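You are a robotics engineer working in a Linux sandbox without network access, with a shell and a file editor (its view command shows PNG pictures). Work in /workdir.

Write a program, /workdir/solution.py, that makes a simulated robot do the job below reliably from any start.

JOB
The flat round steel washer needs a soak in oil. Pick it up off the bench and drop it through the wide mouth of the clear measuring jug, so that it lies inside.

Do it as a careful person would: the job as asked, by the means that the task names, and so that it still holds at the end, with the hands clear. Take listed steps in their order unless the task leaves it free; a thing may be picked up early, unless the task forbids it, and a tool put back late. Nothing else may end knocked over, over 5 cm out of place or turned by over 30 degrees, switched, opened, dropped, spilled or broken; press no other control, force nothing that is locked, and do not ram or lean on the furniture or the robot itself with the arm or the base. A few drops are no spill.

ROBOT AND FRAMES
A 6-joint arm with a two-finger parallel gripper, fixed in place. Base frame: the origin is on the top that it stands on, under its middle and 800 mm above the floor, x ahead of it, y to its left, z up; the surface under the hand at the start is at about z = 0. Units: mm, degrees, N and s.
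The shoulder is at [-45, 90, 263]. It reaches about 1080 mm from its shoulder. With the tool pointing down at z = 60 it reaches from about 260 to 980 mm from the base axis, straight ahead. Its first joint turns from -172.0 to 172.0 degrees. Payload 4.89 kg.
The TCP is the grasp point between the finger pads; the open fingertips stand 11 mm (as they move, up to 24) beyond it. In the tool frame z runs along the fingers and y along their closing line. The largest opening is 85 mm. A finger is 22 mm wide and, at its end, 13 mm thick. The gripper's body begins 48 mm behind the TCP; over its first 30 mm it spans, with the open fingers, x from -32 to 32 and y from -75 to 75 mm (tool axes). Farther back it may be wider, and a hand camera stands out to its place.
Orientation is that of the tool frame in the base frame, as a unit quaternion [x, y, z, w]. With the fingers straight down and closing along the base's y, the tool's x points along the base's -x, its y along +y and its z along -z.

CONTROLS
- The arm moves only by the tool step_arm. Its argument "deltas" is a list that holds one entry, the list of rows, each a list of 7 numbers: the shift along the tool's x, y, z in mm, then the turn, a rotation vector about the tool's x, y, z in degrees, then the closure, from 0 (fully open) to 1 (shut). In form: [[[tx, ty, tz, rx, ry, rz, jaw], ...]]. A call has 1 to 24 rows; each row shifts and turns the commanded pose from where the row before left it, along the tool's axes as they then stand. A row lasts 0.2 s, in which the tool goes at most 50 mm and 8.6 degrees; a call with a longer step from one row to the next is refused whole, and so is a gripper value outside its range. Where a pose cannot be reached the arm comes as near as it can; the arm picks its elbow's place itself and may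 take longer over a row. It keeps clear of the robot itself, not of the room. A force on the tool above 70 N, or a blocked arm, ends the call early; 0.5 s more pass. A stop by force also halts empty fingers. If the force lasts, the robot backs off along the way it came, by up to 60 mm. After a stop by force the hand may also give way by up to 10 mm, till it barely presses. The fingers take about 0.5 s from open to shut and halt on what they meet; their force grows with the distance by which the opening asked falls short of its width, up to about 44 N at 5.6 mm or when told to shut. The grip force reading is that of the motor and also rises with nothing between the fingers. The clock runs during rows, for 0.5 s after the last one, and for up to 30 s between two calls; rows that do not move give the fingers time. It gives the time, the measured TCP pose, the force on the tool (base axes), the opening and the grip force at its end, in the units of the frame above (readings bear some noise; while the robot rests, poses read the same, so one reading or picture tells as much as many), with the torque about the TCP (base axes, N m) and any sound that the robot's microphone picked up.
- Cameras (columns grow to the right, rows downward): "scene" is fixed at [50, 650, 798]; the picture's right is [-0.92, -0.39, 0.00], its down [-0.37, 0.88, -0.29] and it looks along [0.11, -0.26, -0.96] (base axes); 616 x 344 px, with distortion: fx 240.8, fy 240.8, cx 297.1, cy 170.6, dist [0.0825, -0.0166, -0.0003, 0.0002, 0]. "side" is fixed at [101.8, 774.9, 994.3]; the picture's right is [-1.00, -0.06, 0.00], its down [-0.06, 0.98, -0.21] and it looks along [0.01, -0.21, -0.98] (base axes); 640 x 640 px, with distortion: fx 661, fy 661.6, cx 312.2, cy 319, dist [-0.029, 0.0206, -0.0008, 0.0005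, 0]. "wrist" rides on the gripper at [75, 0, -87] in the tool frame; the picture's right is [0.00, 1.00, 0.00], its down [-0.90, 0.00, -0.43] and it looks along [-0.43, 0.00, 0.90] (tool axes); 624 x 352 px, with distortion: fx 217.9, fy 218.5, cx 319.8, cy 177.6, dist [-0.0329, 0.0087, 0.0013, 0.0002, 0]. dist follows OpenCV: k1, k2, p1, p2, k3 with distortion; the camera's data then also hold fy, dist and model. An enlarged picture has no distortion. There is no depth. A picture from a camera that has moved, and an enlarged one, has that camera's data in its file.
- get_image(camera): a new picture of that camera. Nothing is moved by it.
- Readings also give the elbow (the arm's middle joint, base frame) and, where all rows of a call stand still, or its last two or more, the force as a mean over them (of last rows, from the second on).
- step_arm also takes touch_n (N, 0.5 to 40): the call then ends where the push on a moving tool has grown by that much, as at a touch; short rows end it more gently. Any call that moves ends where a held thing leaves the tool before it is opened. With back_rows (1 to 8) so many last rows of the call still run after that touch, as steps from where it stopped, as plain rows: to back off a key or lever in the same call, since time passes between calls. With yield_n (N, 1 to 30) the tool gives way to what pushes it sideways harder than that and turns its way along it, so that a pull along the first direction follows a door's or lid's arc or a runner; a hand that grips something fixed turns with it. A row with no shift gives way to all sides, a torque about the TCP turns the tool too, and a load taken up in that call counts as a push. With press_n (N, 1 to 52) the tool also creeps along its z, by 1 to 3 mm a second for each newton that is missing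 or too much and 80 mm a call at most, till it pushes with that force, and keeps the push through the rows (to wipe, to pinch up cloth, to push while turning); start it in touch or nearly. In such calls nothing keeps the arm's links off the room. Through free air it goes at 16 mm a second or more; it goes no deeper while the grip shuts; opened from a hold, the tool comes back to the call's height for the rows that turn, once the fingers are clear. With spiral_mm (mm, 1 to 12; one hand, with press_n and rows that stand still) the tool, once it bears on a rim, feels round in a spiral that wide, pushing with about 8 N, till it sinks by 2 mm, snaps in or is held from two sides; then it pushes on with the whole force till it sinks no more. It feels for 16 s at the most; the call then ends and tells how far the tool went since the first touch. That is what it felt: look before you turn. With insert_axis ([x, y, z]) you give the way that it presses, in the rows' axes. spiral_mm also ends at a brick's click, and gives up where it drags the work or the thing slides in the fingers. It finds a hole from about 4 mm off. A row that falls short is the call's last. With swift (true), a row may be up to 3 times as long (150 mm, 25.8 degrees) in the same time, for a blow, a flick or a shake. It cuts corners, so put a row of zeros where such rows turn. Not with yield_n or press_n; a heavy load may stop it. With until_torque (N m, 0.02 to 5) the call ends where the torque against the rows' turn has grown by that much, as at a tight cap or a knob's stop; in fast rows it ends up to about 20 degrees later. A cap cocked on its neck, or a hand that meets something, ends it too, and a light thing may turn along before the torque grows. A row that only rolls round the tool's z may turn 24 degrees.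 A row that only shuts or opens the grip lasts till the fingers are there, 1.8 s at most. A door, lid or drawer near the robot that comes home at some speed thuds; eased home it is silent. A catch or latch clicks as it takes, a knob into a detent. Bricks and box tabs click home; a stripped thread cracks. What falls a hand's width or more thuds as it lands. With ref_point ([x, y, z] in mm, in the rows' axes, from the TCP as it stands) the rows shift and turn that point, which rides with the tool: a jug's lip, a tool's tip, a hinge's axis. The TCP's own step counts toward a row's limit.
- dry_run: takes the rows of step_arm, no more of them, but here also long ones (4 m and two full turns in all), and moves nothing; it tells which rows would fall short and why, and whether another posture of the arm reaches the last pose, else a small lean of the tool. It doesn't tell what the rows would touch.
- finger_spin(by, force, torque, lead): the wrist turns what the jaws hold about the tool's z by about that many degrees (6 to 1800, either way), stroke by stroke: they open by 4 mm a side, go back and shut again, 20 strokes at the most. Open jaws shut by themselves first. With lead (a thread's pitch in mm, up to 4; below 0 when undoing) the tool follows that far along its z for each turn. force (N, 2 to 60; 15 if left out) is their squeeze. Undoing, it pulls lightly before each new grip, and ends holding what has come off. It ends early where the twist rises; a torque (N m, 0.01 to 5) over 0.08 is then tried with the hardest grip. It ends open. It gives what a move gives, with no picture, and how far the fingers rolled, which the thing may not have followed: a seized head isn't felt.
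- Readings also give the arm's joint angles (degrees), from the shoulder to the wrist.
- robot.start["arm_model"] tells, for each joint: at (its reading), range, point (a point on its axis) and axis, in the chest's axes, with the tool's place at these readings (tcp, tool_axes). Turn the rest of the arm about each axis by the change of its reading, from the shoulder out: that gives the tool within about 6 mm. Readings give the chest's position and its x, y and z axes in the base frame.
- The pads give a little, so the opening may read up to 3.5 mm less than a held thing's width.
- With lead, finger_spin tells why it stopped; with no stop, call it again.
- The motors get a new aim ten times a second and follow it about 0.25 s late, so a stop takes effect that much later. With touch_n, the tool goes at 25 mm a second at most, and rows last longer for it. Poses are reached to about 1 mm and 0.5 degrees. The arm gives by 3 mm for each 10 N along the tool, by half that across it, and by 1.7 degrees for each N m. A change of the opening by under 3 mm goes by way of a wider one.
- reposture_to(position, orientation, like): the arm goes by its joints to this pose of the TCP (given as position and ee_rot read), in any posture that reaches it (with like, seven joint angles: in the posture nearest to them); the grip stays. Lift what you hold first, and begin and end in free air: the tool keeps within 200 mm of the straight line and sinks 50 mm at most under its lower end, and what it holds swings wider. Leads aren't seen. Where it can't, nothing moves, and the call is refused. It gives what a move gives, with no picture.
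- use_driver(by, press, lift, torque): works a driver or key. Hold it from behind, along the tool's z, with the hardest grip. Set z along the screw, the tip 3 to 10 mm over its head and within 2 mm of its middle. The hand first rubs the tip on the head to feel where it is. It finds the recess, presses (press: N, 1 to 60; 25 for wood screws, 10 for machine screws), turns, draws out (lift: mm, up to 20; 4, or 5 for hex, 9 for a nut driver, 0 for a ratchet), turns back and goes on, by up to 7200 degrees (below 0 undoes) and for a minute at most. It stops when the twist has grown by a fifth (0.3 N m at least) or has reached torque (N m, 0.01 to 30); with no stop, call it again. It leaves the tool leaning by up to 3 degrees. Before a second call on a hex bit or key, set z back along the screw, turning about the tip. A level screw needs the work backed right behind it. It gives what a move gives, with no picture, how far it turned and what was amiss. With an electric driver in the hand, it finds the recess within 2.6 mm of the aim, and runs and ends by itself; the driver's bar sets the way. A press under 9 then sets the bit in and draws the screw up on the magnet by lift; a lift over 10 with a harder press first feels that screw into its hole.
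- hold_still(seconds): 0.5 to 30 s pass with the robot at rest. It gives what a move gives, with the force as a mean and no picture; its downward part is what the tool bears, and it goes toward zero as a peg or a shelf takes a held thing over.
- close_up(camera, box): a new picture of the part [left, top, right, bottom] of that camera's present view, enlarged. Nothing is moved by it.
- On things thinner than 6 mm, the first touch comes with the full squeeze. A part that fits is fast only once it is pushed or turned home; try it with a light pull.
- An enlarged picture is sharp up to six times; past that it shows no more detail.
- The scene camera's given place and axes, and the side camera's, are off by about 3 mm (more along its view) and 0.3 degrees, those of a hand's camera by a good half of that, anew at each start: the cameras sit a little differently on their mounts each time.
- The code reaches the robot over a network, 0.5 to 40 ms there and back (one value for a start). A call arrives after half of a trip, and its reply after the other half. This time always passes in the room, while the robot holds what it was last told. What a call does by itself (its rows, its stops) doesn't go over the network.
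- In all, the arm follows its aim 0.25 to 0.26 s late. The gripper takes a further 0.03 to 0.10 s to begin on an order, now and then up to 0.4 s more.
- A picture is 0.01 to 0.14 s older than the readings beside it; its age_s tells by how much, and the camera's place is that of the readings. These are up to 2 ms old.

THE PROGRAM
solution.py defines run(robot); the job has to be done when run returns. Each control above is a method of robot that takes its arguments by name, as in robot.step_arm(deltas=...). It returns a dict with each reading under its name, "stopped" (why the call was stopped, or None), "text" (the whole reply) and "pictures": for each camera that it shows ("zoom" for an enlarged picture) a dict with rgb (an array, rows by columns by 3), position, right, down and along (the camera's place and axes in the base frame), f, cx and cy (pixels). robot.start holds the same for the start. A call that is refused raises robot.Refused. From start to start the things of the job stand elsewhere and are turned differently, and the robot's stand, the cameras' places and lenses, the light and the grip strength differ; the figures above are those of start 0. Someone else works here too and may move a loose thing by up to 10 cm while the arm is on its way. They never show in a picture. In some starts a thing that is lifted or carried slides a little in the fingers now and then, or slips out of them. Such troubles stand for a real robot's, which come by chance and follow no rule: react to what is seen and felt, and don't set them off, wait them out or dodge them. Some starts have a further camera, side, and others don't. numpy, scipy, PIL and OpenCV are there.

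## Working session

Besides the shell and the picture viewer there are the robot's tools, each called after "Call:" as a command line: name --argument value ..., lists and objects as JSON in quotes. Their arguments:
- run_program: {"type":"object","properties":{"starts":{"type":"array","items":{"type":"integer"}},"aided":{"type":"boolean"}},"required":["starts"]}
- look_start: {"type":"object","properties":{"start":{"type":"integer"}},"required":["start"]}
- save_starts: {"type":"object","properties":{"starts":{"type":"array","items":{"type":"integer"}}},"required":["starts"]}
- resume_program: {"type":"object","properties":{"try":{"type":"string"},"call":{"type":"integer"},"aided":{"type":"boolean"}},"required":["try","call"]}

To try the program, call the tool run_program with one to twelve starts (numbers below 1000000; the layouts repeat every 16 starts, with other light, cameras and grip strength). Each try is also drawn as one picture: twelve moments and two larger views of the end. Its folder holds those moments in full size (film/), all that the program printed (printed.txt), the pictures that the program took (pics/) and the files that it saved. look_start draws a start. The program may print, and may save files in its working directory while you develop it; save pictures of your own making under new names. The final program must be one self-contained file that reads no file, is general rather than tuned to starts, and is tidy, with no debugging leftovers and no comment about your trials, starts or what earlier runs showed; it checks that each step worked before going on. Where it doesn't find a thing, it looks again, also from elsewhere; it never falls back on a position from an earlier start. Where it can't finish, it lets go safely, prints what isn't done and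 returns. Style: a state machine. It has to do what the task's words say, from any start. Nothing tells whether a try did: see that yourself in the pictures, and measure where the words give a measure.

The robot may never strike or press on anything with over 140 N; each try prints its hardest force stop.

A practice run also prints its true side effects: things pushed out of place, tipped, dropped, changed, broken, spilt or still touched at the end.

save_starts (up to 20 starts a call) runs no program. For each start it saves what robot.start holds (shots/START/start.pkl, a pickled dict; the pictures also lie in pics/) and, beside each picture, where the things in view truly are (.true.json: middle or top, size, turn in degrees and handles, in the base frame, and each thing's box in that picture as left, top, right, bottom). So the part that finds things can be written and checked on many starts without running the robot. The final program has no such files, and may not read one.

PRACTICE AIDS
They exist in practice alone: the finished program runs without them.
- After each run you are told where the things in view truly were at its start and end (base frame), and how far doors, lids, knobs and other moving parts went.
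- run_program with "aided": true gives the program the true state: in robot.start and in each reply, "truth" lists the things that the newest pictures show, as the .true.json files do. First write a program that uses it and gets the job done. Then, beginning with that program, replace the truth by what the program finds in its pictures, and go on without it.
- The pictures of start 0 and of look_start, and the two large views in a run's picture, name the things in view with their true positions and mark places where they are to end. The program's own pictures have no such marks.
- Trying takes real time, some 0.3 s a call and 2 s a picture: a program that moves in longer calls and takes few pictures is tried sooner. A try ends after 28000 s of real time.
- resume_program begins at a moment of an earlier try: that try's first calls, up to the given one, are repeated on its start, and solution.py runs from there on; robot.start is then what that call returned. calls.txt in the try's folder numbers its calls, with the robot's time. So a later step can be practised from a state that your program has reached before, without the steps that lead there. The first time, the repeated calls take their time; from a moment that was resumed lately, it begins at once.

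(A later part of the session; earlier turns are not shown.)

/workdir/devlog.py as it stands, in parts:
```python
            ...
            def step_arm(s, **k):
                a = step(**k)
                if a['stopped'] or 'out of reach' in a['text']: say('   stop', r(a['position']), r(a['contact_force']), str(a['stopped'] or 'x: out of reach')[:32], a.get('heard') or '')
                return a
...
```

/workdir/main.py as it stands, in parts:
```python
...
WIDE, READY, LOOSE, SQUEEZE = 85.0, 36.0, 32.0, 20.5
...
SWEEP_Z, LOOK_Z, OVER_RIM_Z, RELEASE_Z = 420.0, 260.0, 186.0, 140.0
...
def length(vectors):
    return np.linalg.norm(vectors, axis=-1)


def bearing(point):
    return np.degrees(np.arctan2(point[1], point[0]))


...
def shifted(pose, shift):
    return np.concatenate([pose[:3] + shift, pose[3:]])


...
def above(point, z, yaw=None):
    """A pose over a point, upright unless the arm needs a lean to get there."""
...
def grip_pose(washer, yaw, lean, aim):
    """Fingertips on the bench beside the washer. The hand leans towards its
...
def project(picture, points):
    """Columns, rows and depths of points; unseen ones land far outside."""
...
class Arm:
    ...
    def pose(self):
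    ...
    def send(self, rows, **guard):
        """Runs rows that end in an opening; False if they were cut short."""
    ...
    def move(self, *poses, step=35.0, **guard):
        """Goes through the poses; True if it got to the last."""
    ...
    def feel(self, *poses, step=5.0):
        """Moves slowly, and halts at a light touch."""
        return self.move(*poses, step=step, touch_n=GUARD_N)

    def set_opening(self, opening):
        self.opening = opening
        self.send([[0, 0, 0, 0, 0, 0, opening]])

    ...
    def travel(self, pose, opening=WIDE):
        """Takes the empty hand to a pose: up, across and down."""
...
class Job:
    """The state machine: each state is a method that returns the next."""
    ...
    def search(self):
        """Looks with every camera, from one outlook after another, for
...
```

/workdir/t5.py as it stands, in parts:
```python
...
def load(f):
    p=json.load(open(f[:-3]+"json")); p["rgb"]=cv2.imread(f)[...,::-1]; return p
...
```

Call:
run_program --starts '[108,109,110,111,112,113,114,115,116,117,118,119]'

```text
start 108: the program ran to its end; ended at 123 s after 177 calls; force stops 1, the hardest at 70 N; side effects: none; picture: runs/037_start108/film.png
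truly, at the start (base frame, mm): washer middle [230.0, 317.0, 1.0], turned -64.0 degrees; measuring jug middle [682.0, 366.0, 73.0], turned -140.0 degrees; lid thumb screw middle [579.0, 276.0, 69.0], turned -139.0 degrees; lid thumb screw middle [457.0, 169.0, 69.0], turned -139.0 degrees; module lid middle [555.0, 180.0, 70.0], turned -139.0 degrees; lid thumb screw middle [653.0, 191.0, 69.0], turned -139.0 degrees; lid thumb screw middle [531.0, 85.0, 69.0], turned -139.0 degrees
truly, at the end (base frame, mm): washer middle [236.0, 325.0, 12.0], turned -45.0 degrees; measuring jug middle [682.0, 366.0, 73.0], turned -140.0 degrees; red nest clamp middle [269.0, -169.0, 222.0], turned to 95.0 degrees (shut -2.0, open 95.0); bench scale tare button middle [467.0, -200.0, 19.0], slid to -0.0 (shut 0.0, open 2.0); bench scale middle [573.0, -219.0, 9.0], turned -135.0 degrees
truly, parts that move: left bench drawer slides from 0 (shut) to 360 (open) mm: 0 at the start, 0 to 0 on the way, 0 at the end; contact pins slides from 0 (shut) to 2 (open) mm: -0 at the start, -0 to -0 on the way, -0 at the end; red nest clamp turns from -2 (shut) to 95 (open) degrees: 95 at the start, 95 to 95 on the way, 95 at the end; bench scale tare button slides from 0 (shut) to 2 (open) mm: -0 at the start, -0 to -0 on the way, -0 at the end; tester power switch turns from 0 (shut) to 90 (open) degrees: 0 at the start, 0 to 0 on the way, 0 at the end
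Not done: the washer is not known to be in the jug (washer not found).

start 109: the program ran to its end; ended at 53 s after 40 calls; force stops 0; side effects: none; picture: runs/037_start109/film.png
truly, at the start (base frame, mm): washer middle [131.0, 721.0, 1.0], turned -1.0 degrees; measuring jug middle [179.0, 880.0, 73.0], turned 126.0 degrees; lid thumb screw middle [315.0, 435.0, 69.0], turned -94.0 degrees; red nest clamp middle [310.0, 71.0, 222.0], turned to 95.0 degrees (shut -2.0, open 95.0); ink pad middle [510.0, 435.0, 8.0], turned -90.0 degrees; bench scale middle [560.0, 250.0, 9.0], turned -90.0 degrees; bench scale tare button middle [472.0, 188.0, 19.0], slid to -0.0 (shut 0.0, open 2.0)
truly, at the end (base frame, mm): washer middle [184.0, 867.0, 5.0], turned -8.0 degrees; measuring jug middle [179.0, 880.0, 73.0], turned 126.0 degrees; lid thumb screw middle [215.0, 605.0, 69.0], turned -94.0 degrees; lid thumb screw middle [466.0, 846.0, 69.0], turned -66.0 degrees; lid thumb screw middle [327.0, 597.0, 69.0], turned -94.0 degrees; module lid middle [265.0, 520.0, 70.0], turned -94.0 degrees; module lid middle [550.0, 795.0, 70.0], turned -66.0 degrees; lid thumb screw middle [568.0, 892.0, 69.0], turned -66.0 degrees; lid thumb screw middle [532.0, 698.0, 69.0], turned -66.0 degrees
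truly, parts that move: red nest clamp turns from -2 (shut) to 95 (open) degrees: 95 at the start, 95 to 95 on the way, 95 at the end; bench scale tare button slides from 0 (shut) to 2 (open) mm: -0 at the start, -0 to -0 on the way, -0 at the end; left bench drawer slides from 0 (shut) to 360 (open) mm: 0 at the start, 0 to 0 on the way, 0 at the end
Done: the washer lies in the jug.

start 110: the program ran to its end; ended at 63 s after 41 calls; force stops 0; side effects: none; picture: runs/037_start110/film.png
truly, at the start (base frame, mm): washer middle [17.0, 536.0, 1.0], turned -84.0 degrees; measuring jug middle [151.0, 895.0, 73.0], turned -134.0 degrees; bolt middle [-134.0, 500.0, 9.0], turned -90.0 degrees
truly, at the end (base frame, mm): washer middle [162.0, 913.0, 5.0], turned -82.0 degrees; measuring jug middle [151.0, 895.0, 73.0], turned -134.0 degrees; lid thumb screw middle [416.0, 846.0, 69.0], turned -66.0 degrees; lid thumb screw middle [165.0, 605.0, 69.0], turned -94.0 degrees; lid thumb screw middle [277.0, 597.0, 69.0], turned -94.0 degrees; lid thumb screw middle [518.0, 892.0, 69.0], turned -66.0 degrees; module lid middle [500.0, 795.0, 70.0], turned -66.0 degrees; lid thumb screw middle [482.0, 698.0, 69.0], turned -66.0 degrees; electronic module middle [489.0, 790.0, 30.0], turned -66.0 degrees
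truly, parts that move: left bench drawer slides from 0 (shut) to 360 (open) mm: 0 at the start, 0 to 0 on the way, 0 at the end
Done: the washer lies in the jug.

start 111: the program ran to its end; ended at 66 s after 42 calls; force stops 0; side effects: none; picture: runs/037_start111/film.png
truly, at the start (base frame, mm): washer middle [409.0, 503.0, 1.0], turned -33.0 degrees; measuring jug middle [809.0, 376.0, 73.0], turned -167.0 degrees; lid thumb screw middle [495.0, 50.0, 69.0], turned -139.0 degrees; lid thumb screw middle [422.0, 134.0, 69.0], turned -139.0 degrees; module lid middle [520.0, 145.0, 70.0], turned -139.0 degrees; lid thumb screw middle [618.0, 156.0, 69.0], turned -139.0 degrees; lid thumb screw middle [544.0, 240.0, 69.0], turned -139.0 degrees; electronic module middle [512.0, 154.0, 30.0], turned -139.0 degrees
truly, at the end (base frame, mm): washer middle [821.0, 378.0, 5.0], turned -34.0 degrees; measuring jug middle [809.0, 376.0, 73.0], turned -167.0 degrees; lid thumb screw middle [892.0, 234.0, 69.0], turned -111.0 degrees; lid thumb screw middle [997.0, 194.0, 69.0], turned -111.0 degrees; module lid middle [916.0, 138.0, 70.0], turned -111.0 degrees; lid thumb screw middle [834.0, 82.0, 69.0], turned -111.0 degrees; electronic module middle [904.0, 142.0, 30.0], turned -111.0 degrees; lid thumb screw middle [618.0, 156.0, 69.0], turned -139.0 degrees; lid thumb screw middle [544.0, 240.0, 69.0], turned -139.0 degrees; lid thumb screw middle [939.0, 42.0, 69.0], turned -111.0 degrees; module lid middle [520.0, 145.0, 70.0], turned -139.0 degrees
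truly, parts that move: left bench drawer slides from 0 (shut) to 360 (open) mm: 0 at the start, 0 to 0 on the way, 0 at the end
Done: the washer lies in the jug.

start 112: the program ran to its end; ended at 58 s after 40 calls; force stops 0; side effects: none; picture: runs/037_start112/film.png
truly, at the start (base frame, mm): washer middle [-4.0, 626.0, 1.0], turned 160.0 degrees; measuring jug middle [220.0, 818.0, 73.0], turned 12.0 degrees; lid thumb screw middle [204.0, 493.0, 69.0], turned -94.0 degrees; lid thumb screw middle [215.0, 655.0, 69.0], turned -94.0 degrees; module lid middle [265.0, 570.0, 70.0], turned -94.0 degrees; lid thumb screw middle [315.0, 485.0, 69.0], turned -94.0 degrees; lid thumb screw middle [327.0, 647.0, 69.0], turned -94.0 degrees; electronic module middle [253.0, 571.0, 30.0], turned -94.0 degrees; bolt middle [75.0, 550.0, 9.0], turned -90.0 degrees
truly, at the end (base frame, mm): washer middle [203.0, 815.0, 5.0], turned 170.0 degrees; measuring jug middle [220.0, 818.0, 73.0], turned 12.0 degrees; lid thumb screw middle [215.0, 655.0, 69.0], turned -94.0 degrees; lid thumb screw middle [327.0, 647.0, 69.0], turned -94.0 degrees; module lid middle [265.0, 570.0, 70.0], turned -94.0 degrees; lid thumb screw middle [466.0, 896.0, 69.0], turned -66.0 degrees; electronic module middle [253.0, 571.0, 30.0], turned -94.0 degrees; lid thumb screw middle [204.0, 493.0, 69.0], turned -94.0 degrees; lid thumb screw middle [532.0, 748.0, 69.0], turned -66.0 degrees; bolt middle [75.0, 550.0, 9.0], turned -90.0 degrees; module lid middle [550.0, 845.0, 70.0], turned -66.0 degrees; lid thumb screw middle [315.0, 485.0, 69.0], turned -94.0 degrees; electronic module middle [539.0, 840.0, 30.0], turned -66.0 degrees; lid thumb screw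 middle [568.0, 942.0, 69.0], turned -66.0 degrees
truly, parts that move: left bench drawer slides from 0 (shut) to 360 (open) mm: 0 at the start, 0 to 0 on the way, 0 at the end
Done: the washer lies in the jug.

start 113: the program ran to its end; ended at 47 s after 37 calls; force stops 0; side effects: none; picture: runs/037_start113/film.png
truly, at the start (base frame, mm): washer middle [-20.0, 744.0, 1.0], turned 11.0 degrees; measuring jug middle [118.0, 785.0, 73.0], turned -114.0 degrees; lid thumb screw middle [165.0, 555.0, 69.0], turned -94.0 degrees; bolt middle [-10.0, 571.0, 9.0], turned -90.0 degrees; lid thumb screw middle [154.0, 393.0, 69.0], turned -94.0 degrees; module lid middle [215.0, 470.0, 70.0], turned -94.0 degrees; lid thumb screw middle [277.0, 547.0, 69.0], turned -94.0 degrees; electronic module middle [203.0, 471.0, 30.0], turned -94.0 degrees; lid thumb screw middle [265.0, 385.0, 69.0], turned -94.0 degrees
truly, at the end (base frame, mm): washer middle [127.0, 798.0, 5.0], turned 18.0 degrees; measuring jug middle [118.0, 785.0, 73.0], turned -114.0 degrees; lid thumb screw middle [165.0, 555.0, 69.0], turned -94.0 degrees; lid thumb screw middle [416.0, 796.0, 69.0], turned -66.0 degrees; lid thumb screw middle [277.0, 547.0, 69.0], turned -94.0 degrees; bolt middle [-10.0, 571.0, 9.0], turned -90.0 degrees; module lid middle [215.0, 470.0, 70.0], turned -94.0 degrees; electronic module middle [203.0, 471.0, 30.0], turned -94.0 degrees; module lid middle [500.0, 745.0, 70.0], turned -66.0 degrees; lid thumb screw middle [482.0, 648.0, 69.0], turned -66.0 degrees
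Done: the washer lies in the jug.

start 114: the program ran to its end; ended at 107 s after 73 calls; force stops 0; side effects: none; picture: runs/037_start114/film.png
truly, at the start (base frame, mm): washer middle [345.0, 404.0, 1.0], turned 115.0 degrees; measuring jug middle [700.0, 311.0, 73.0], turned 80.0 degrees
truly, at the end (base frame, mm): washer middle [698.0, 298.0, 5.0], turned 49.0 degrees; measuring jug middle [700.0, 311.0, 73.0], turned 80.0 degrees; lid thumb screw middle [618.0, 156.0, 69.0], turned -139.0 degrees; lid thumb screw middle [544.0, 240.0, 69.0], turned -139.0 degrees; lid thumb screw middle [892.0, 234.0, 69.0], turned -111.0 degrees; module lid middle [520.0, 145.0, 70.0], turned -139.0 degrees; lid thumb screw middle [834.0, 82.0, 69.0], turned -111.0 degrees; module lid middle [916.0, 138.0, 70.0], turned -111.0 degrees; electronic module middle [512.0, 154.0, 30.0], turned -139.0 degrees; electronic module middle [905.0, 142.0, 30.0], turned -111.0 degrees; lid thumb screw middle [495.0, 50.0, 69.0], turned -139.0 degrees; lid thumb screw middle [422.0, 134.0, 69.0], turned -139.0 degrees; lid thumb screw middle [939.0, 42.0, 69.0], turned -111.0 degrees
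truly, parts that move: left bench drawer slides from 0 (shut) to 360 (open) mm: 0 at the start, 0 to 0 on the way, 0 at the end
Done: the washer lies in the jug.

start 115: the program ran to its end; ended at 95 s after 59 calls; force stops 0; side effects: none; picture: runs/037_start115/film.png
truly, at the start (base frame, mm): washer middle [56.0, 450.0, 1.0], turned 45.0 degrees; measuring jug middle [265.0, 754.0, 73.0], turned 171.0 degrees; lid thumb screw middle [204.0, 443.0, 69.0], turned -94.0 degrees; module lid middle [265.0, 520.0, 70.0], turned -94.0 degrees; lid thumb screw middle [215.0, 605.0, 69.0], turned -94.0 degrees; lid thumb screw middle [315.0, 435.0, 69.0], turned -94.0 degrees; lid thumb screw middle [327.0, 597.0, 69.0], turned -94.0 degrees; electronic module middle [253.0, 521.0, 30.0], turned -94.0 degrees
truly, at the end (base frame, mm): washer middle [279.0, 751.0, 5.0], turned 51.0 degrees; measuring jug middle [265.0, 754.0, 73.0], turned 171.0 degrees; lid thumb screw middle [215.0, 605.0, 69.0], turned -94.0 degrees; lid thumb screw middle [327.0, 597.0, 69.0], turned -94.0 degrees; lid thumb screw middle [466.0, 846.0, 69.0], turned -66.0 degrees; module lid middle [265.0, 520.0, 70.0], turned -94.0 degrees; lid thumb screw middle [532.0, 698.0, 69.0], turned -66.0 degrees; module lid middle [550.0, 795.0, 70.0], turned -66.0 degrees; electronic module middle [253.0, 521.0, 30.0], turned -94.0 degrees; electronic module middle [539.0, 790.0, 30.0], turned -66.0 degrees; lid thumb screw middle [204.0, 443.0, 69.0], turned -94.0 degrees; lid thumb screw middle [315.0, 435.0, 69.0], turned -94.0 degrees; lid thumb screw middle [568.0, 892.0, 69.0], turned -66.0 degrees; lid thumb screw middle [634.0, 744.0, 69.0], turned -66.0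 degrees
truly, parts that move: left bench drawer slides from 0 (shut) to 360 (open) mm: 0 at the start, 0 to 0 on the way, 0 at the end
Done: the washer lies in the jug.

start 116: the program ran to its end; ended at 75 s after 42 calls; force stops 0; side effects: none; picture: runs/037_start116/film.png
truly, at the start (base frame, mm): washer middle [358.0, 488.0, 1.0], turned -147.0 degrees; measuring jug middle [712.0, 504.0, 73.0], turned 114.0 degrees; lid thumb screw middle [495.0, 120.0, 69.0], turned -139.0 degrees; module lid middle [520.0, 216.0, 70.0], turned -139.0 degrees; lid thumb screw middle [618.0, 227.0, 69.0], turned -139.0 degrees; lid thumb screw middle [422.0, 205.0, 69.0], turned -139.0 degrees; lid thumb screw middle [544.0, 311.0, 69.0], turned -139.0 degrees; electronic module middle [512.0, 225.0, 30.0], turned -139.0 degrees; ink pad middle [633.0, -17.0, 8.0], turned -135.0 degrees; red nest clamp middle [234.0, -134.0, 222.0], turned to 95.0 degrees (shut -2.0, open 95.0); lid thumb screw middle [834.0, 153.0, 69.0], turned -111.0 degrees; bench scale tare button middle [432.0, -165.0, 19.0], slid to -0.0 (shut 0.0, open 2.0)
truly, at the end (base frame, mm): washer middle [720.0, 489.0, 5.0], turned -150.0 degrees; measuring jug middle [712.0, 504.0, 73.0], turned 114.0 degrees; lid thumb screw middle [892.0, 304.0, 69.0], turned -111.0 degrees; lid thumb screw middle [544.0, 311.0, 69.0], turned -139.0 degrees; lid thumb screw middle [618.0, 227.0, 69.0], turned -139.0 degrees; module lid middle [520.0, 216.0, 70.0], turned -139.0 degrees; module lid middle [916.0, 209.0, 70.0], turned -111.0 degrees; lid thumb screw middle [834.0, 153.0, 69.0], turned -111.0 degrees; lid thumb screw middle [997.0, 264.0, 69.0], turned -111.0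 degrees; bolt middle [414.0, 429.0, 9.0], turned -135.0 degrees; electronic module middle [904.0, 213.0, 30.0], turned -111.0 degrees; electronic module middle [512.0, 225.0, 30.0], turned -139.0 degrees
truly, parts that move: red nest clamp turns from -2 (shut) to 95 (open) degrees: 95 at the start, 95 to 95 on the way, 95 at the end; bench scale tare button slides from 0 (shut) to 2 (open) mm: -0 at the start, -0 to -0 on the way, -0 at the end; left bench drawer slides from 0 (shut) to 360 (open) mm: 0 at the start, 0 to 0 on the way, 0 at the end
Done: the washer lies in the jug.

start 117: the program ran to its end; ended at 137 s after 81 calls; force stops 0; side effects: none; picture: runs/037_start117/film.png
truly, at the start (base frame, mm): washer middle [370.0, 524.0, 1.0], turned 47.0 degrees; measuring jug middle [744.0, 539.0, 73.0], turned 89.0 degrees; lid thumb screw middle [422.0, 205.0, 69.0], turned -139.0 degrees; module lid middle [520.0, 216.0, 70.0], turned -139.0 degrees; lid thumb screw middle [544.0, 311.0, 69.0], turned -139.0 degrees; lid thumb screw middle [495.0, 120.0, 69.0], turned -139.0 degrees; lid thumb screw middle [618.0, 227.0, 69.0], turned -139.0 degrees; electronic module middle [512.0, 225.0, 30.0], turned -139.0 degrees
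truly, at the end (base frame, mm): washer middle [746.0, 528.0, 5.0], turned 50.0 degrees; measuring jug middle [744.0, 539.0, 73.0], turned 89.0 degrees; lid thumb screw middle [892.0, 304.0, 69.0], turned -111.0 degrees; lid thumb screw middle [544.0, 311.0, 69.0], turned -139.0 degrees; lid thumb screw middle [618.0, 227.0, 69.0], turned -139.0 degrees; lid thumb screw middle [997.0, 264.0, 69.0], turned -111.0 degrees; module lid middle [916.0, 209.0, 70.0], turned -111.0 degrees; lid thumb screw middle [834.0, 153.0, 69.0], turned -111.0 degrees; module lid middle [520.0, 216.0, 70.0], turned -139.0 degrees; electronic module middle [905.0, 213.0, 30.0], turned -111.0 degrees
truly, parts that move: left bench drawer slides from 0 (shut) to 360 (open) mm: 0 at the start, 0 to 0 on the way, 0 at the end
Done: the washer lies in the jug.

start 118: the program ran to its end; ended at 70 s after 52 calls; force stops 0; side effects: none; picture: runs/037_start118/film.png
truly, at the start (base frame, mm): washer middle [30.0, 850.0, 1.0], turned 91.0 degrees; measuring jug middle [305.0, 821.0, 73.0], turned 107.0 degrees; lid thumb screw middle [204.0, 493.0, 69.0], turned -94.0 degrees; module lid middle [265.0, 570.0, 70.0], turned -94.0 degrees; lid thumb screw middle [215.0, 655.0, 69.0], turned -94.0 degrees; lid thumb screw middle [315.0, 485.0, 69.0], turned -94.0 degrees; electronic module middle [253.0, 571.0, 30.0], turned -94.0 degrees; lid thumb screw middle [327.0, 647.0, 69.0], turned -94.0 degrees; bolt middle [40.0, 604.0, 9.0], turned -90.0 degrees
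truly, at the end (base frame, mm): washer middle [309.0, 806.0, 5.0], turned 93.0 degrees; measuring jug middle [305.0, 821.0, 73.0], turned 107.0 degrees; lid thumb screw middle [327.0, 647.0, 69.0], turned -94.0 degrees; lid thumb screw middle [215.0, 655.0, 69.0], turned -94.0 degrees; lid thumb screw middle [466.0, 896.0, 69.0], turned -66.0 degrees; lid thumb screw middle [532.0, 748.0, 69.0], turned -66.0 degrees; module lid middle [265.0, 570.0, 70.0], turned -94.0 degrees; module lid middle [550.0, 845.0, 70.0], turned -66.0 degrees; electronic module middle [539.0, 840.0, 30.0], turned -66.0 degrees; lid thumb screw middle [568.0, 942.0, 69.0], turned -66.0 degrees; electronic module middle [253.0, 571.0, 30.0], turned -94.0 degrees; lid thumb screw middle [315.0, 485.0, 69.0], turned -94.0 degrees; lid thumb screw middle [634.0, 794.0, 69.0], turned -66.0 degrees; lid thumb screw middle [204.0, 493.0, 69.0], turned -94.0 degrees; bolt middle [40.0, 604.0, 9.0], turned -90.0 degrees
Done: the washer lies in the jug.

start 119: the program ran to its end; ended at 73 s after 54 calls; force stops 0; side effects: none; picture: runs/037_start119/film.png
truly, at the start (base frame, mm): washer middle [-15.0, 719.0, 1.0], turned 38.0 degrees; measuring jug middle [167.0, 782.0, 73.0], turned -66.0 degrees; lid thumb screw middle [204.0, 443.0, 69.0], turned -94.0 degrees; lid thumb screw middle [215.0, 605.0, 69.0], turned -94.0 degrees; module lid middle [265.0, 520.0, 70.0], turned -94.0 degrees; lid thumb screw middle [315.0, 435.0, 69.0], turned -94.0 degrees; bolt middle [-90.0, 500.0, 9.0], turned -90.0 degrees
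truly, at the end (base frame, mm): washer middle [163.0, 798.0, 5.0], turned 43.0 degrees; measuring jug middle [167.0, 782.0, 73.0], turned -66.0 degrees; lid thumb screw middle [215.0, 605.0, 69.0], turned -94.0 degrees; lid thumb screw middle [327.0, 597.0, 69.0], turned -94.0 degrees; module lid middle [265.0, 520.0, 70.0], turned -94.0 degrees; lid thumb screw middle [466.0, 846.0, 69.0], turned -66.0 degrees; electronic module middle [253.0, 521.0, 30.0], turned -94.0 degrees; lid thumb screw middle [204.0, 443.0, 69.0], turned -94.0 degrees; lid thumb screw middle [532.0, 698.0, 69.0], turned -66.0 degrees
truly, parts that move: left bench drawer slides from 0 (shut) to 360 (open) mm: 0 at the start, 0 to 0 on the way, 0 at the end
Done: the washer lies in the jug.
```

```bash
cd /workdir && sed -n 1,45p runs/037_start108/calls.txt | cut -c1-200 | tr '\n' ';'; ls runs/037_start108 runs/037_start108/film; ls runs/037_start108/pics | grep png | head -24 | tr '\n' ' '
```

```text
1 0.1 s get_image;2 0.3 s close_up;3 1.3 s close_up;4 1.4 s close_up;5 1.5 s close_up;6 1.7 s get_image;7 1.9 s close_up;8 2.9 s close_up;9 4.9 s step_arm;10 6.6 s step_arm;11 6.6 s get_image;12 6.7 s close_up;13 8.7 s step_arm;14 8.7 s get_image;15 10.7 s step_arm;16 10.7 s get_image;17 10.8 s close_up;18 11.0 s close_up;19 14.8 s step_arm;20 15.9 s step_arm;21 21.2 s step_arm;22 22.1 s step_arm;23 22.1 s get_image;24 22.1 s close_up;25 23.9 s step_arm;26 26.0 s step_arm;27 29.6 s step_arm;28 30.6 s hold_still;29 33.5 s step_arm;30 34.4 s step_arm;31 36.7 s step_arm;32 37.8 s step_arm;33 40.9 s step_arm;34 40.9 s get_image;35 44.7 s step_arm;36 44.7 s get_image;37 50.1 s step_arm;38 52.0 s step_arm;39 52.0 s get_image;40 52.1 s get_image;41 52.9 s close_up;42 53.0 s close_up;43 53.1 s close_up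;44 53.2 s get_image;45 54.3 s close_up;runs/037_start108:
calls.txt
film
film.png
pics
printed.txt
solution.py

runs/037_start108/film:
00_0s.png
01_15s.png
02_37s.png
03_50s.png
04_61s.png
05_69s.png
06_76s.png
07_88s.png
08_94s.png
09_104s.png
10_116s.png
11_123s.png
000_scene.png 000_side.png 000_wrist.png 001_wrist.png 002_zoom.png 003_zoom.png 004_zoom.png 005_zoom.png 006_side.png 007_zoom.png 008_zoom.png 012_wrist.png 013_zoom.png 015_wrist.png 017_wrist.png 018_zoom.png 019_zoom.png 026_wrist.png 027_zoom.png 039_wrist.png 042_wrist.png 046_wrist.png 047_wrist.png 048_zoom.png # notes (dev only)
```

View /workdir/runs/037_start108/film.png

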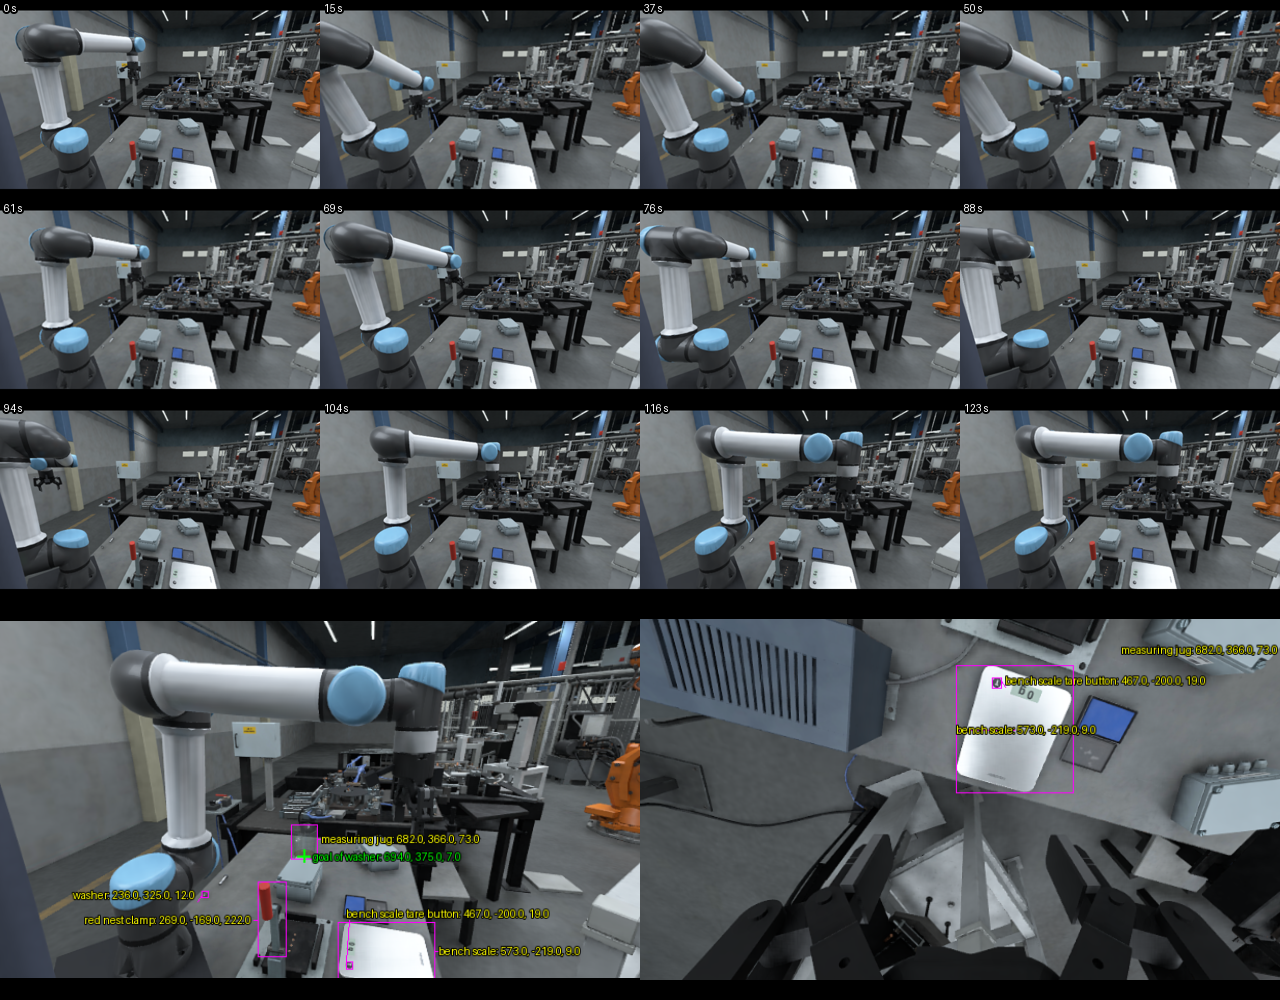

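```bash
cd /workdir && cat > exp21.py <<'E'

def run(robot):
    arm = Arm(robot); arm.opening = READY
    def show(tag, a):
        t = [t for t in robot.get_image(camera='wrist')['truth'] if t['name'] == 'washer']
        print(tag, round(a['time_s'], 1), a['position'], a['contact_force'], a['moment'], a['grip_width'], a['grip_force'], str(a['stopped'])[:260], [(x['centre'], x['tilt']) for x in t])
    show('start', robot.start); print(arm.pose.round(1))
    gaps = (33.0, 31.5, 30.0, *np.linspace(28, SQUEEZE, 12))
    rows = [[0, 0, 0, 0, 0, 0, 1 - float(g) / WIDE] for g in gaps]
    a = robot.step_arm(deltas=[rows], press_n=3.5); show('pinch', a); print(a['text'][:900])
    a = robot.hold_still(seconds=0.5); show('hold', a)
    a = robot.step_arm(deltas=[rows[-8:]], press_n=3.5); show('again', a)
E
cat main.py exp21.py > solution.py
```

```text
(no output)
```

Call:
resume_program --try "037_start108" --call 26 --aided true

```text
start 108: the program ran to its end; ended at 35 s after 7 calls; force stops 0; side effects: washer is still touched; picture: runs/038_start108/film.png
truly, at the start (base frame, mm): washer middle [230.0, 317.0, 1.0], turned -64.0 degrees; measuring jug middle [682.0, 366.0, 73.0], turned -140.0 degrees; lid thumb screw middle [579.0, 276.0, 69.0], turned -139.0 degrees; lid thumb screw middle [457.0, 169.0, 69.0], turned -139.0 degrees; module lid middle [555.0, 180.0, 70.0], turned -139.0 degrees; lid thumb screw middle [653.0, 191.0, 69.0], turned -139.0 degrees; lid thumb screw middle [531.0, 85.0, 69.0], turned -139.0 degrees
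truly, at the end (base frame, mm): washer middle [231.0, 319.0, 1.0], turned -60.0 degrees; measuring jug middle [682.0, 366.0, 73.0], turned -140.0 degrees; bolt middle [320.0, 387.0, 9.0], turned -135.0 degrees; left bench drawer middle [403.0, 304.0, -125.0], slid to 0.0 (shut 0.0, open 360.0); lid thumb screw middle [457.0, 169.0, 69.0], turned -139.0 degrees; electronic module middle [547.0, 189.0, 30.0], turned -139.0 degrees; lid thumb screw middle [579.0, 276.0, 69.0], turned -139.0 degrees; module lid middle [555.0, 180.0, 70.0], turned -139.0 degrees; lid thumb screw middle [531.0, 85.0, 69.0], turned -139.0 degrees; contact pins middle [382.0, -57.0, 16.0], slid to -0.0 (shut 0.0, open 2.0); lid thumb screw middle [653.0, 191.0, 69.0], turned -139.0 degrees
truly, parts that move: left bench drawer slides from 0 (shut) to 360 (open) mm: 0 at the start, 0 to 0 on the way, 0 at the end; contact pins slides from 0 (shut) to 2 (open) mm: -0 at the start, -0 to -0 on the way, -0 at the end
start 26.1 [231.7, 319.6, 22.9] [0.1, 0.2, 0.5] [-0.01, 0.0, 0.01] 36.0 0.0 stopped in row 8: the force on the tool changed by as much as was asked; the commanded pose now lies on the row's line, as far along as the tool got [([230.0, 317.0, 1.0], 0)]
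[ 2.317e+02  3.196e+02  2.290e+01 -4.530e+01 -1.000e-01  0.000e+00]
pinch 31.0 [231.6, 319.6, 23.9] [-0.2, -0.6, 3.5] [0.0, 0.03, -0.05] 23.1 7.9 None [([232.0, 320.0, 1.0], 0)]
time_s: 31.0
position: [231.6, 319.6, 23.9]
ee_rot: [0.384, 0.923, 0.0, 0.0]
contact_force: [-0.2, -0.6, 3.5]
mean force: [-0.37, -0.19, 3.83]
moment: [0.0, 0.03, -0.05]
grip_width: 23.1
grip_force: 7.9
joint angles: [40.1, 23.6, 0.0, 146.6, 170.2, 90.0, 85.3]
elbow: [183.4, 114.3, 654.2]
joints allow a turn about the tool's z of: [90.0, -260.0]
chest position: [0.0, -0.2, 263.0]
chest axes: [[1.0, 0.0, 0.0], [0.0, 1.0, 0.0], [0.0, 0.0, 1.0]]
hold 32.0 [231.6, 319.6, 23.9] [-0.3, -0.7, 3.8] [-0.06, 0.02, -0.02] 23.1 8.0 None [([232.0, 320.0, 1.0], 0)]
again 34.9 [231.3, 319.4, 23.9] [-0.3, -0.3, 4.2] [-0.06, -0.01, -0.03] 23.1 7.9 None [([231.0, 319.0, 1.0], 0)]
```

```bash
cd /workdir && cat > exp22.py <<'E'

def run(robot):
    arm = Arm(robot); out = open('events.txt', 'w')
    say = lambda *a: print(*a, file=out, flush=True)
    r1 = lambda v: np.round(np.asarray(v, float), 1).tolist()
    def truth():
        t = [t for t in robot.get_image(camera='wrist')['truth'] if t['name'] == 'washer']
        return t[0] if t else None
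    job = Job(robot); job.search(); arm = job.arm
    home = job.washer.copy(); w = home
    rng = np.random.default_rng(int(robot.start['position'][0] * 10))
    row = lambda g, z=0.: [0, 0, z, 0, 0, 0, g]
    base = (33.0, 31.5, 30.0, *np.linspace(28, SQUEEZE, 12))
    def A(): return arm.robot.step_arm(deltas=[[row(1 - float(g) / WIDE) for g in base]], press_n=3.5)
    def B(): return arm.robot.step_arm(deltas=[[row(1 - float(g) / WIDE) for g in base]], press_n=1.5)
    def C(): return arm.robot.step_arm(deltas=[[row(1 - float(g) / WIDE, -0.2 if i < 3 else 0.) for i, g in enumerate(base)]])
    def D(): return arm.robot.step_arm(deltas=[[row(1 - float(g) / WIDE, -0.35 if i < 3 else 0.) for i, g in enumerate(base)]])
    V = [A, A, B, C, D]
    arm.travel(above(w, OVER_RIM_Z), READY)
    for i in range(50):
        t = truth()
        if t is None:
            arm.move(above(w, 150)); t = truth()
            if t is None: say('lost'); break
        w = np.array(t['centre'][:2], float)
        if 20 < t['tilt'] < 160:
            say('STANDING', t['centre'], t['tilt']); arm.move(above(w + [30, 0], 70)); arm.set_opening(0.); arm.move(above(w + [30, 0], 38), above(w - [30, 0], 38), above(w + [0, 30], 38), above(w, 70), step=6); arm.set_opening(READY); continue
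        yaw = bearing(w) + rng.uniform(-110, 110); f = V[i % len(V)]
        g = grip_pose(w + rng.normal(0, 1., 2), yaw, 0., 1.5)
        arm.move(shifted(g, [0, 0, 36])); arm.feel(shifted(g, [0, 0, 8])); arm.move(shifted(g, [0, 0, -10]), step=1.5, touch_n=3.0)
        a0 = arm.reading; arm.opening = SQUEEZE; a = arm.reading = f()
        s = str(a['stopped'] or '')
        msg = f"{f.__name__} r{length(w):.0f} tw{yaw - bearing(w):.0f} z0 {a0['position'][2]} f0 {a0['contact_force'][2]} | dt{a['time_s'] - a0['time_s']:.1f} z{a['position'][2]} F{a['contact_force']} w{a['grip_width']} g{a['grip_force']}"
        if s:
            t = truth(); msg += f" STOP {s[:70]} {t and (t['centre'], t['tilt'])}"
            arm.reading = robot.hold_still(seconds=0.5)
            arm.send([row(g) for g in base[-8:]], press_n=3.5); t = truth(); msg += f" again w{arm.reading['grip_width']} {t and (t['centre'], t['tilt'])}"
        held = arm.holding
        if held:
            arm.move(above(arm.pose, 36, yaw), step=8.); held = arm.holding
            if held:
                arm.move(above(home, 36, yaw), step=8.); arm.move(above(home, 25.5, yaw), step=4.); w = home
        say(msg, 'OK' if held else 'MISS')
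        arm.set_opening(READY); arm.move(above(arm.pose, 70, yaw), step=15.)
E
cat main.py exp22.py > solution.py
```

```text
(no output)
```

Call:
run_program --starts '[108,12,28]' --aided true

```text
start 108: the program ran to its end; ended at 811 s after 503 calls; force stops 2, the hardest at 70 N; side effects: none; picture: runs/039_start108/film.png
truly, at the start (base frame, mm): washer middle [230.0, 317.0, 1.0], turned -64.0 degrees; measuring jug middle [682.0, 366.0, 73.0], turned -140.0 degrees; lid thumb screw middle [579.0, 276.0, 69.0], turned -139.0 degrees; lid thumb screw middle [457.0, 169.0, 69.0], turned -139.0 degrees; module lid middle [555.0, 180.0, 70.0], turned -139.0 degrees; lid thumb screw middle [653.0, 191.0, 69.0], turned -139.0 degrees; lid thumb screw middle [531.0, 85.0, 69.0], turned -139.0 degrees
truly, at the end (base frame, mm): washer middle [229.0, 318.0, 1.0], turned -82.0 degrees; measuring jug middle [682.0, 366.0, 73.0], turned -140.0 degrees; bolt middle [320.0, 387.0, 9.0], turned -135.0 degrees; left bench drawer middle [403.0, 304.0, -125.0], slid to 0.0 (shut 0.0, open 360.0); lid thumb screw middle [457.0, 169.0, 69.0], turned -139.0 degrees; electronic module middle [547.0, 189.0, 30.0], turned -139.0 degrees; lid thumb screw middle [579.0, 276.0, 69.0], turned -139.0 degrees; module lid middle [555.0, 180.0, 70.0], turned -139.0 degrees; lid thumb screw middle [531.0, 85.0, 69.0], turned -139.0 degrees; contact pins middle [382.0, -57.0, 16.0], slid to -0.0 (shut 0.0, open 2.0); lid thumb screw middle [653.0, 191.0, 69.0], turned -139.0 degrees
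truly, parts that move: left bench drawer slides from 0 (shut) to 360 (open) mm: 0 at the start, 0 to 0 on the way, 0 at the end; contact pins slides from 0 (shut) to 2 (open) mm: -0 at the start, -0 to -0 on the way, -0 at the end

start 12: the program ran to its end; ended at 808 s after 508 calls; force stops 1, the hardest at 70 N; side effects: none; picture: runs/039_start12/film.png
truly, at the start (base frame, mm): washer middle [230.0, 317.0, 1.0], turned -64.0 degrees; measuring jug middle [682.0, 366.0, 73.0], turned -140.0 degrees; lid thumb screw middle [457.0, 169.0, 69.0], turned -139.0 degrees; lid thumb screw middle [531.0, 85.0, 69.0], turned -139.0 degrees; module lid middle [555.0, 180.0, 70.0], turned -139.0 degrees; red nest clamp middle [269.0, -169.0, 222.0], turned to 95.0 degrees (shut -2.0, open 95.0); lid thumb screw middle [579.0, 276.0, 69.0], turned -139.0 degrees; electronic module middle [547.0, 189.0, 30.0], turned -139.0 degrees; lid thumb screw middle [653.0, 191.0, 69.0], turned -139.0 degrees
truly, at the end (base frame, mm): washer middle [228.0, 317.0, 1.0], turned -66.0 degrees; measuring jug middle [682.0, 366.0, 73.0], turned -140.0 degrees; bolt middle [320.0, 387.0, 9.0], turned -135.0 degrees; left bench drawer middle [403.0, 304.0, -125.0], slid to 0.0 (shut 0.0, open 360.0); lid thumb screw middle [457.0, 169.0, 69.0], turned -139.0 degrees; electronic module middle [547.0, 189.0, 30.0], turned -139.0 degrees; lid thumb screw middle [579.0, 276.0, 69.0], turned -139.0 degrees; module lid middle [555.0, 180.0, 70.0], turned -139.0 degrees; lid thumb screw middle [531.0, 85.0, 69.0], turned -139.0 degrees; lid thumb screw middle [653.0, 191.0, 69.0], turned -139.0 degrees
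truly, parts that move: red nest clamp turns from -2 (shut) to 95 (open) degrees: 95 at the start, 95 to 95 on the way, 95 at the end; left bench drawer slides from 0 (shut) to 360 (open) mm: 0 at the start, 0 to 0 on the way, 0 at the end; contact pins slides from 0 (shut) to 2 (open) mm: -0 at the start, -0 to -0 on the way, -0 at the end

start 28: the program ran to its end; ended at 788 s after 515 calls; force stops 1, the hardest at 70 N; side effects: none; picture: runs/039_start28/film.png
truly, at the start (base frame, mm): washer middle [230.0, 318.0, 1.0], turned -64.0 degrees; measuring jug middle [682.0, 366.0, 73.0], turned -140.0 degrees; lid thumb screw middle [579.0, 276.0, 69.0], turned -139.0 degrees; lid thumb screw middle [653.0, 191.0, 69.0], turned -139.0 degrees; module lid middle [555.0, 180.0, 70.0], turned -139.0 degrees; lid thumb screw middle [457.0, 170.0, 69.0], turned -139.0 degrees; lid thumb screw middle [531.0, 85.0, 69.0], turned -139.0 degrees; electronic module middle [547.0, 189.0, 30.0], turned -139.0 degrees
truly, at the end (base frame, mm): washer middle [223.0, 316.0, 1.0], turned -43.0 degrees; measuring jug middle [682.0, 366.0, 73.0], turned -140.0 degrees; bolt middle [320.0, 387.0, 9.0], turned -135.0 degrees; left bench drawer middle [403.0, 304.0, -125.0], slid to 0.0 (shut 0.0, open 360.0); lid thumb screw middle [457.0, 170.0, 69.0], turned -139.0 degrees; electronic module middle [547.0, 189.0, 30.0], turned -139.0 degrees; module lid middle [555.0, 180.0, 70.0], turned -139.0 degrees; lid thumb screw middle [579.0, 276.0, 69.0], turned -139.0 degrees; lid thumb screw middle [531.0, 85.0, 69.0], turned -139.0 degrees; contact pins middle [382.0, -56.0, 16.0], slid to -0.0 (shut 0.0, open 2.0); lid thumb screw middle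 [653.0, 191.0, 69.0], turned -139.0 degrees
truly, parts that move: left bench drawer slides from 0 (shut) to 360 (open) mm: 0 at the start, 0 to 0 on the way, 0 at the end; contact pins slides from 0 (shut) to 2 (open) mm: -0 at the start, -0 to -0 on the way, -0 at the end
```

```bash
cd /workdir && cat runs/039_*/events.txt | awk '{print $1, $NF, ($0 ~ /STOP/ ? "stop":"")}' | sort | uniq -c; grep -h -E "STOP|MISS|STAND|lost" runs/039_*/events.txt | cut -c1-260; sed -n 1,15p runs/039_start108/events.txt
```

```text
      1 A MISS 
     55 A OK 
      4 A OK stop
     30 B OK 
      2 C MISS 
     27 C OK 
      1 C OK stop
      6 D MISS 
      1 D MISS stop
     23 D OK 
C r391 tw-25 z0 22.8 f0 0.0 | dt3.5 z23.9 F[-0.5, 0.0, 1.1] w24.5 g0.0 STOP stopped in row 10: the force on the tool passed its limit at 70 N (the ([230.0, 316.0, 1.0], 0) again w23.4 ([230.0, 316.0, 1.0], 0) OK
D r391 tw-67 z0 23.2 f0 -1.0 | dt4.5 z26.3 F[-0.5, 0.5, 3.6] w21.0 g0.0 MISS
C r393 tw-98 z0 23.0 f0 -0.6 | dt6.2 z26.1 F[-0.7, 1.3, 10.2] w20.8 g1.0 MISS
D r398 tw41 z0 23.1 f0 -0.3 | dt4.4 z27.3 F[0.1, -0.5, 0.1] w12.0 g0.1 STOP stopped in row 15: the force on the tool passed its limit at 70 N (the ([234.0, 323.0, 1.0], 0) again w21.4 ([232.0, 323.0, 1.0], 0) MISS
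D r395 tw-6 z0 22.9 f0 0.5 | dt9.8 z26.4 F[-1.5, -1.0, 5.2] w20.6 g0.3 MISS
A r392 tw106 z0 23.0 f0 -0.1 | dt4.5 z23.8 F[-0.5, 0.6, 0.4] w23.7 g3.0 STOP stopped in row 11: the held thing left the tool; the commanded pose is ([229.0, 317.0, 1.0], 0) again w23.7 ([229.0, 317.0, 1.0], 0) OK
D r393 tw-55 z0 23.3 f0 -0.5 | dt5.2 z26.4 F[-1.7, -0.7, 5.3] w20.8 g0.0 MISS
D r392 tw19 z0 23.1 f0 1.1 | dt8.8 z26.2 F[-1.8, -0.9, 7.1] w20.5 g0.0 MISS
D r393 tw12 z0 23.1 f0 1.1 | dt4.1 z26.3 F[-0.8, 0.5, 6.4] w21.3 g4.4 MISS
A r393 tw83 z0 22.9 f0 0.2 | dt3.5 z25.5 F[-0.6, 1.8, 6.9] w23.8 g0.9 STOP stopped in row 12: the force on the tool passed its limit at 70 N (the ([230.0, 321.0, 1.0], 1) again w23.0 ([230.0, 321.0, 1.0], 0) OK
C r392 tw-95 z0 23.0 f0 0.4 | dt5.5 z26.5 F[1.3, 0.0, 6.1] w20.6 g3.0 MISS
A r392 tw-79 z0 23.2 f0 0.4 | dt4.6 z24.2 F[0.5, 0.4, 0.6] w20.8 g0.3 MISS
A r387 tw-109 z0 23.2 f0 1.5 | dt3.5 z24.1 F[-0.1, 0.0, 0.6] w23.9 g0.9 STOP stopped in row 12: the held thing left the tool; the commanded pose is ([226.0, 314.0, 1.0], 0) again w23.9 ([226.0, 315.0, 1.0], 0) OK
A r387 tw-47 z0 22.9 f0 1.8 | dt3.9 z24.6 F[-0.3, -0.5, 0.1] w24.1 g3.0 STOP stopped in row 12: the held thing left the tool; the commanded pose is ([227.0, 314.0, 2.0], 0) again w24.1 ([227.0, 314.0, 1.0], 0) OK
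D r387 tw-62 z0 22.9 f0 0.8 | dt4.8 z24.3 F[-0.1, -0.3, 2.3] w23.1 g5.4 MISS
A r392 tw-21 z0 23.0 f0 0.6 | dt4.9 z24.0 F[0.2, -0.4, 4.0] w23.8 g6.9 OK
A r393 tw12 z0 23.0 f0 -0.2 | dt4.1 z24.0 F[-1.1, 0.1, 3.8] w23.3 g7.9 OK
B r392 tw-94 z0 23.0 f0 0.0 | dt4.5 z24.0 F[0.3, -0.3, 4.2] w23.9 g8.0 OK
C r395 tw60 z0 22.9 f0 1.2 | dt6.0 z23.9 F[1.8, 1.2, 0.7] w23.9 g7.5 OK
D r393 tw-8 z0 23.0 f0 0.6 | dt4.7 z23.9 F[0.1, 0.6, 0.4] w23.8 g8.2 OK
A r392 tw-4 z0 22.7 f0 0.6 | dt4.8 z24.0 F[0.1, -0.4, 4.4] w24.0 g8.3 OK
A r393 tw62 z0 22.8 f0 0.6 | dt4.1 z24.1 F[0.0, -1.0, 3.6] w23.5 g8.3 OK
B r394 tw25 z0 23.2 f0 -0.5 | dt4.7 z24.0 F[-0.1, 0.4, 3.1] w23.9 g7.9 OK
C r391 tw-25 z0 22.8 f0 0.0 | dt3.5 z23.9 F[-0.5, 0.0, 1.1] w24.5 g0.0 STOP stopped in row 10: the force on the tool passed its limit at 70 N (the ([230.0, 316.0, 1.0], 0) again w23.4 ([230.0, 316.0, 1.0], 0) OK
D r391 tw-67 z0 23.2 f0 -1.0 | dt4.5 z26.3 F[-0.5, 0.5, 3.6] w21.0 g0.0 MISS
A r390 tw21 z0 23.0 f0 1.8 | dt3.9 z24.0 F[-0.7, 0.0, 4.0] w24.1 g7.8 OK
A r395 tw-20 z0 22.9 f0 0.5 | dt4.6 z24.1 F[-0.6, -1.2, 3.2] w23.3 g8.1 OK
B r392 tw-50 z0 22.9 f0 0.3 | dt5.1 z24.0 F[0.2, -0.3, 0.6] w23.1 g7.8 OK
C r392 tw110 z0 23.3 f0 -0.2 | dt4.2 z23.8 F[-0.1, -1.0, 0.3] w24.0 g7.8 OK
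D r394 tw63 z0 23.2 f0 1.0 | dt4.4 z24.0 F[0.6, 0.4, 0.4] w23.5 g7.9 OK
```

```bash
cd /workdir; cat t5.py | head -20; cat > t13.py <<'E'
import numpy as np,cv2,main as M
from t5 import load
rows=[];crops=[]
for n in (39,42,46):
    p=load('runs/037_start108/pics/%03d_wrist.png'%n); im=np.ascontiguousarray(p['rgb'][...,::-1])
    u,v,z=M.project(p,np.array([236.,325,12]))
    crops.append(cv2.resize(cv2.getRectSubPix(im,(52,52),(float(u),float(v))),None,fx=8,fy=8,interpolation=cv2.INTER_CUBIC))
    im=im.copy(); cv2.circle(im,(int(u),int(v)),20,(0,0,255),1); rows.append(cv2.resize(im,(416,235),interpolation=cv2.INTER_AREA))
cv2.imwrite('v/a.png',np.vstack([np.hstack(rows),np.hstack(crops)]))
E
python3 t13.py
```

```text
import pickle,glob,numpy as np,cv2,sys
from scipy import ndimage
import main as M
import json
def load(f):
    p=json.load(open(f[:-3]+"json")); p["rgb"]=cv2.imread(f)[...,::-1]; return p
def sectors(picture, centre, span=12, cell=.5, N=12, keep=7, floor=.02):
    mark=M.WASHER; extent=mark.radius+mark.margin
    steps=np.arange(-span-extent, span+extent+cell/2, cell)
    places=np.dstack(np.meshgrid(centre[0]+steps, centre[1]+steps))
    view,seen=M.top_view(picture,M.at_height(places,mark.z))
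    shade=np.log(view.mean(2)+10)
    n=int(extent/cell); yy,xx=np.mgrid[-n:n+1,-n:n+1]; r=cell*np.hypot(yy,xx); a=np.arctan2(yy,xx)
    f=lambda v,k: cv2.filter2D(v.astype(float),-1,k)
    out=[]
    for k in range(N):
        m=(r<=extent)&(np.cos(a-2*np.pi*k/N)>np.cos(np.pi/N*1.5))&(r>2)
        w=m/np.maximum(r,2); w/=w.sum()
        t=(1+np.tanh((mark.radius-r)/cell))*(1+np.tanh((r-mark.hole)/cell)); t-=(t*w).sum(); t/=np.sqrt((t*t*w).sum())
        out.append(f(shade,t*w)/np.sqrt(np.maximum(f(shade*shade,w)-f(shade,w)**2,0)+floor**2))
```

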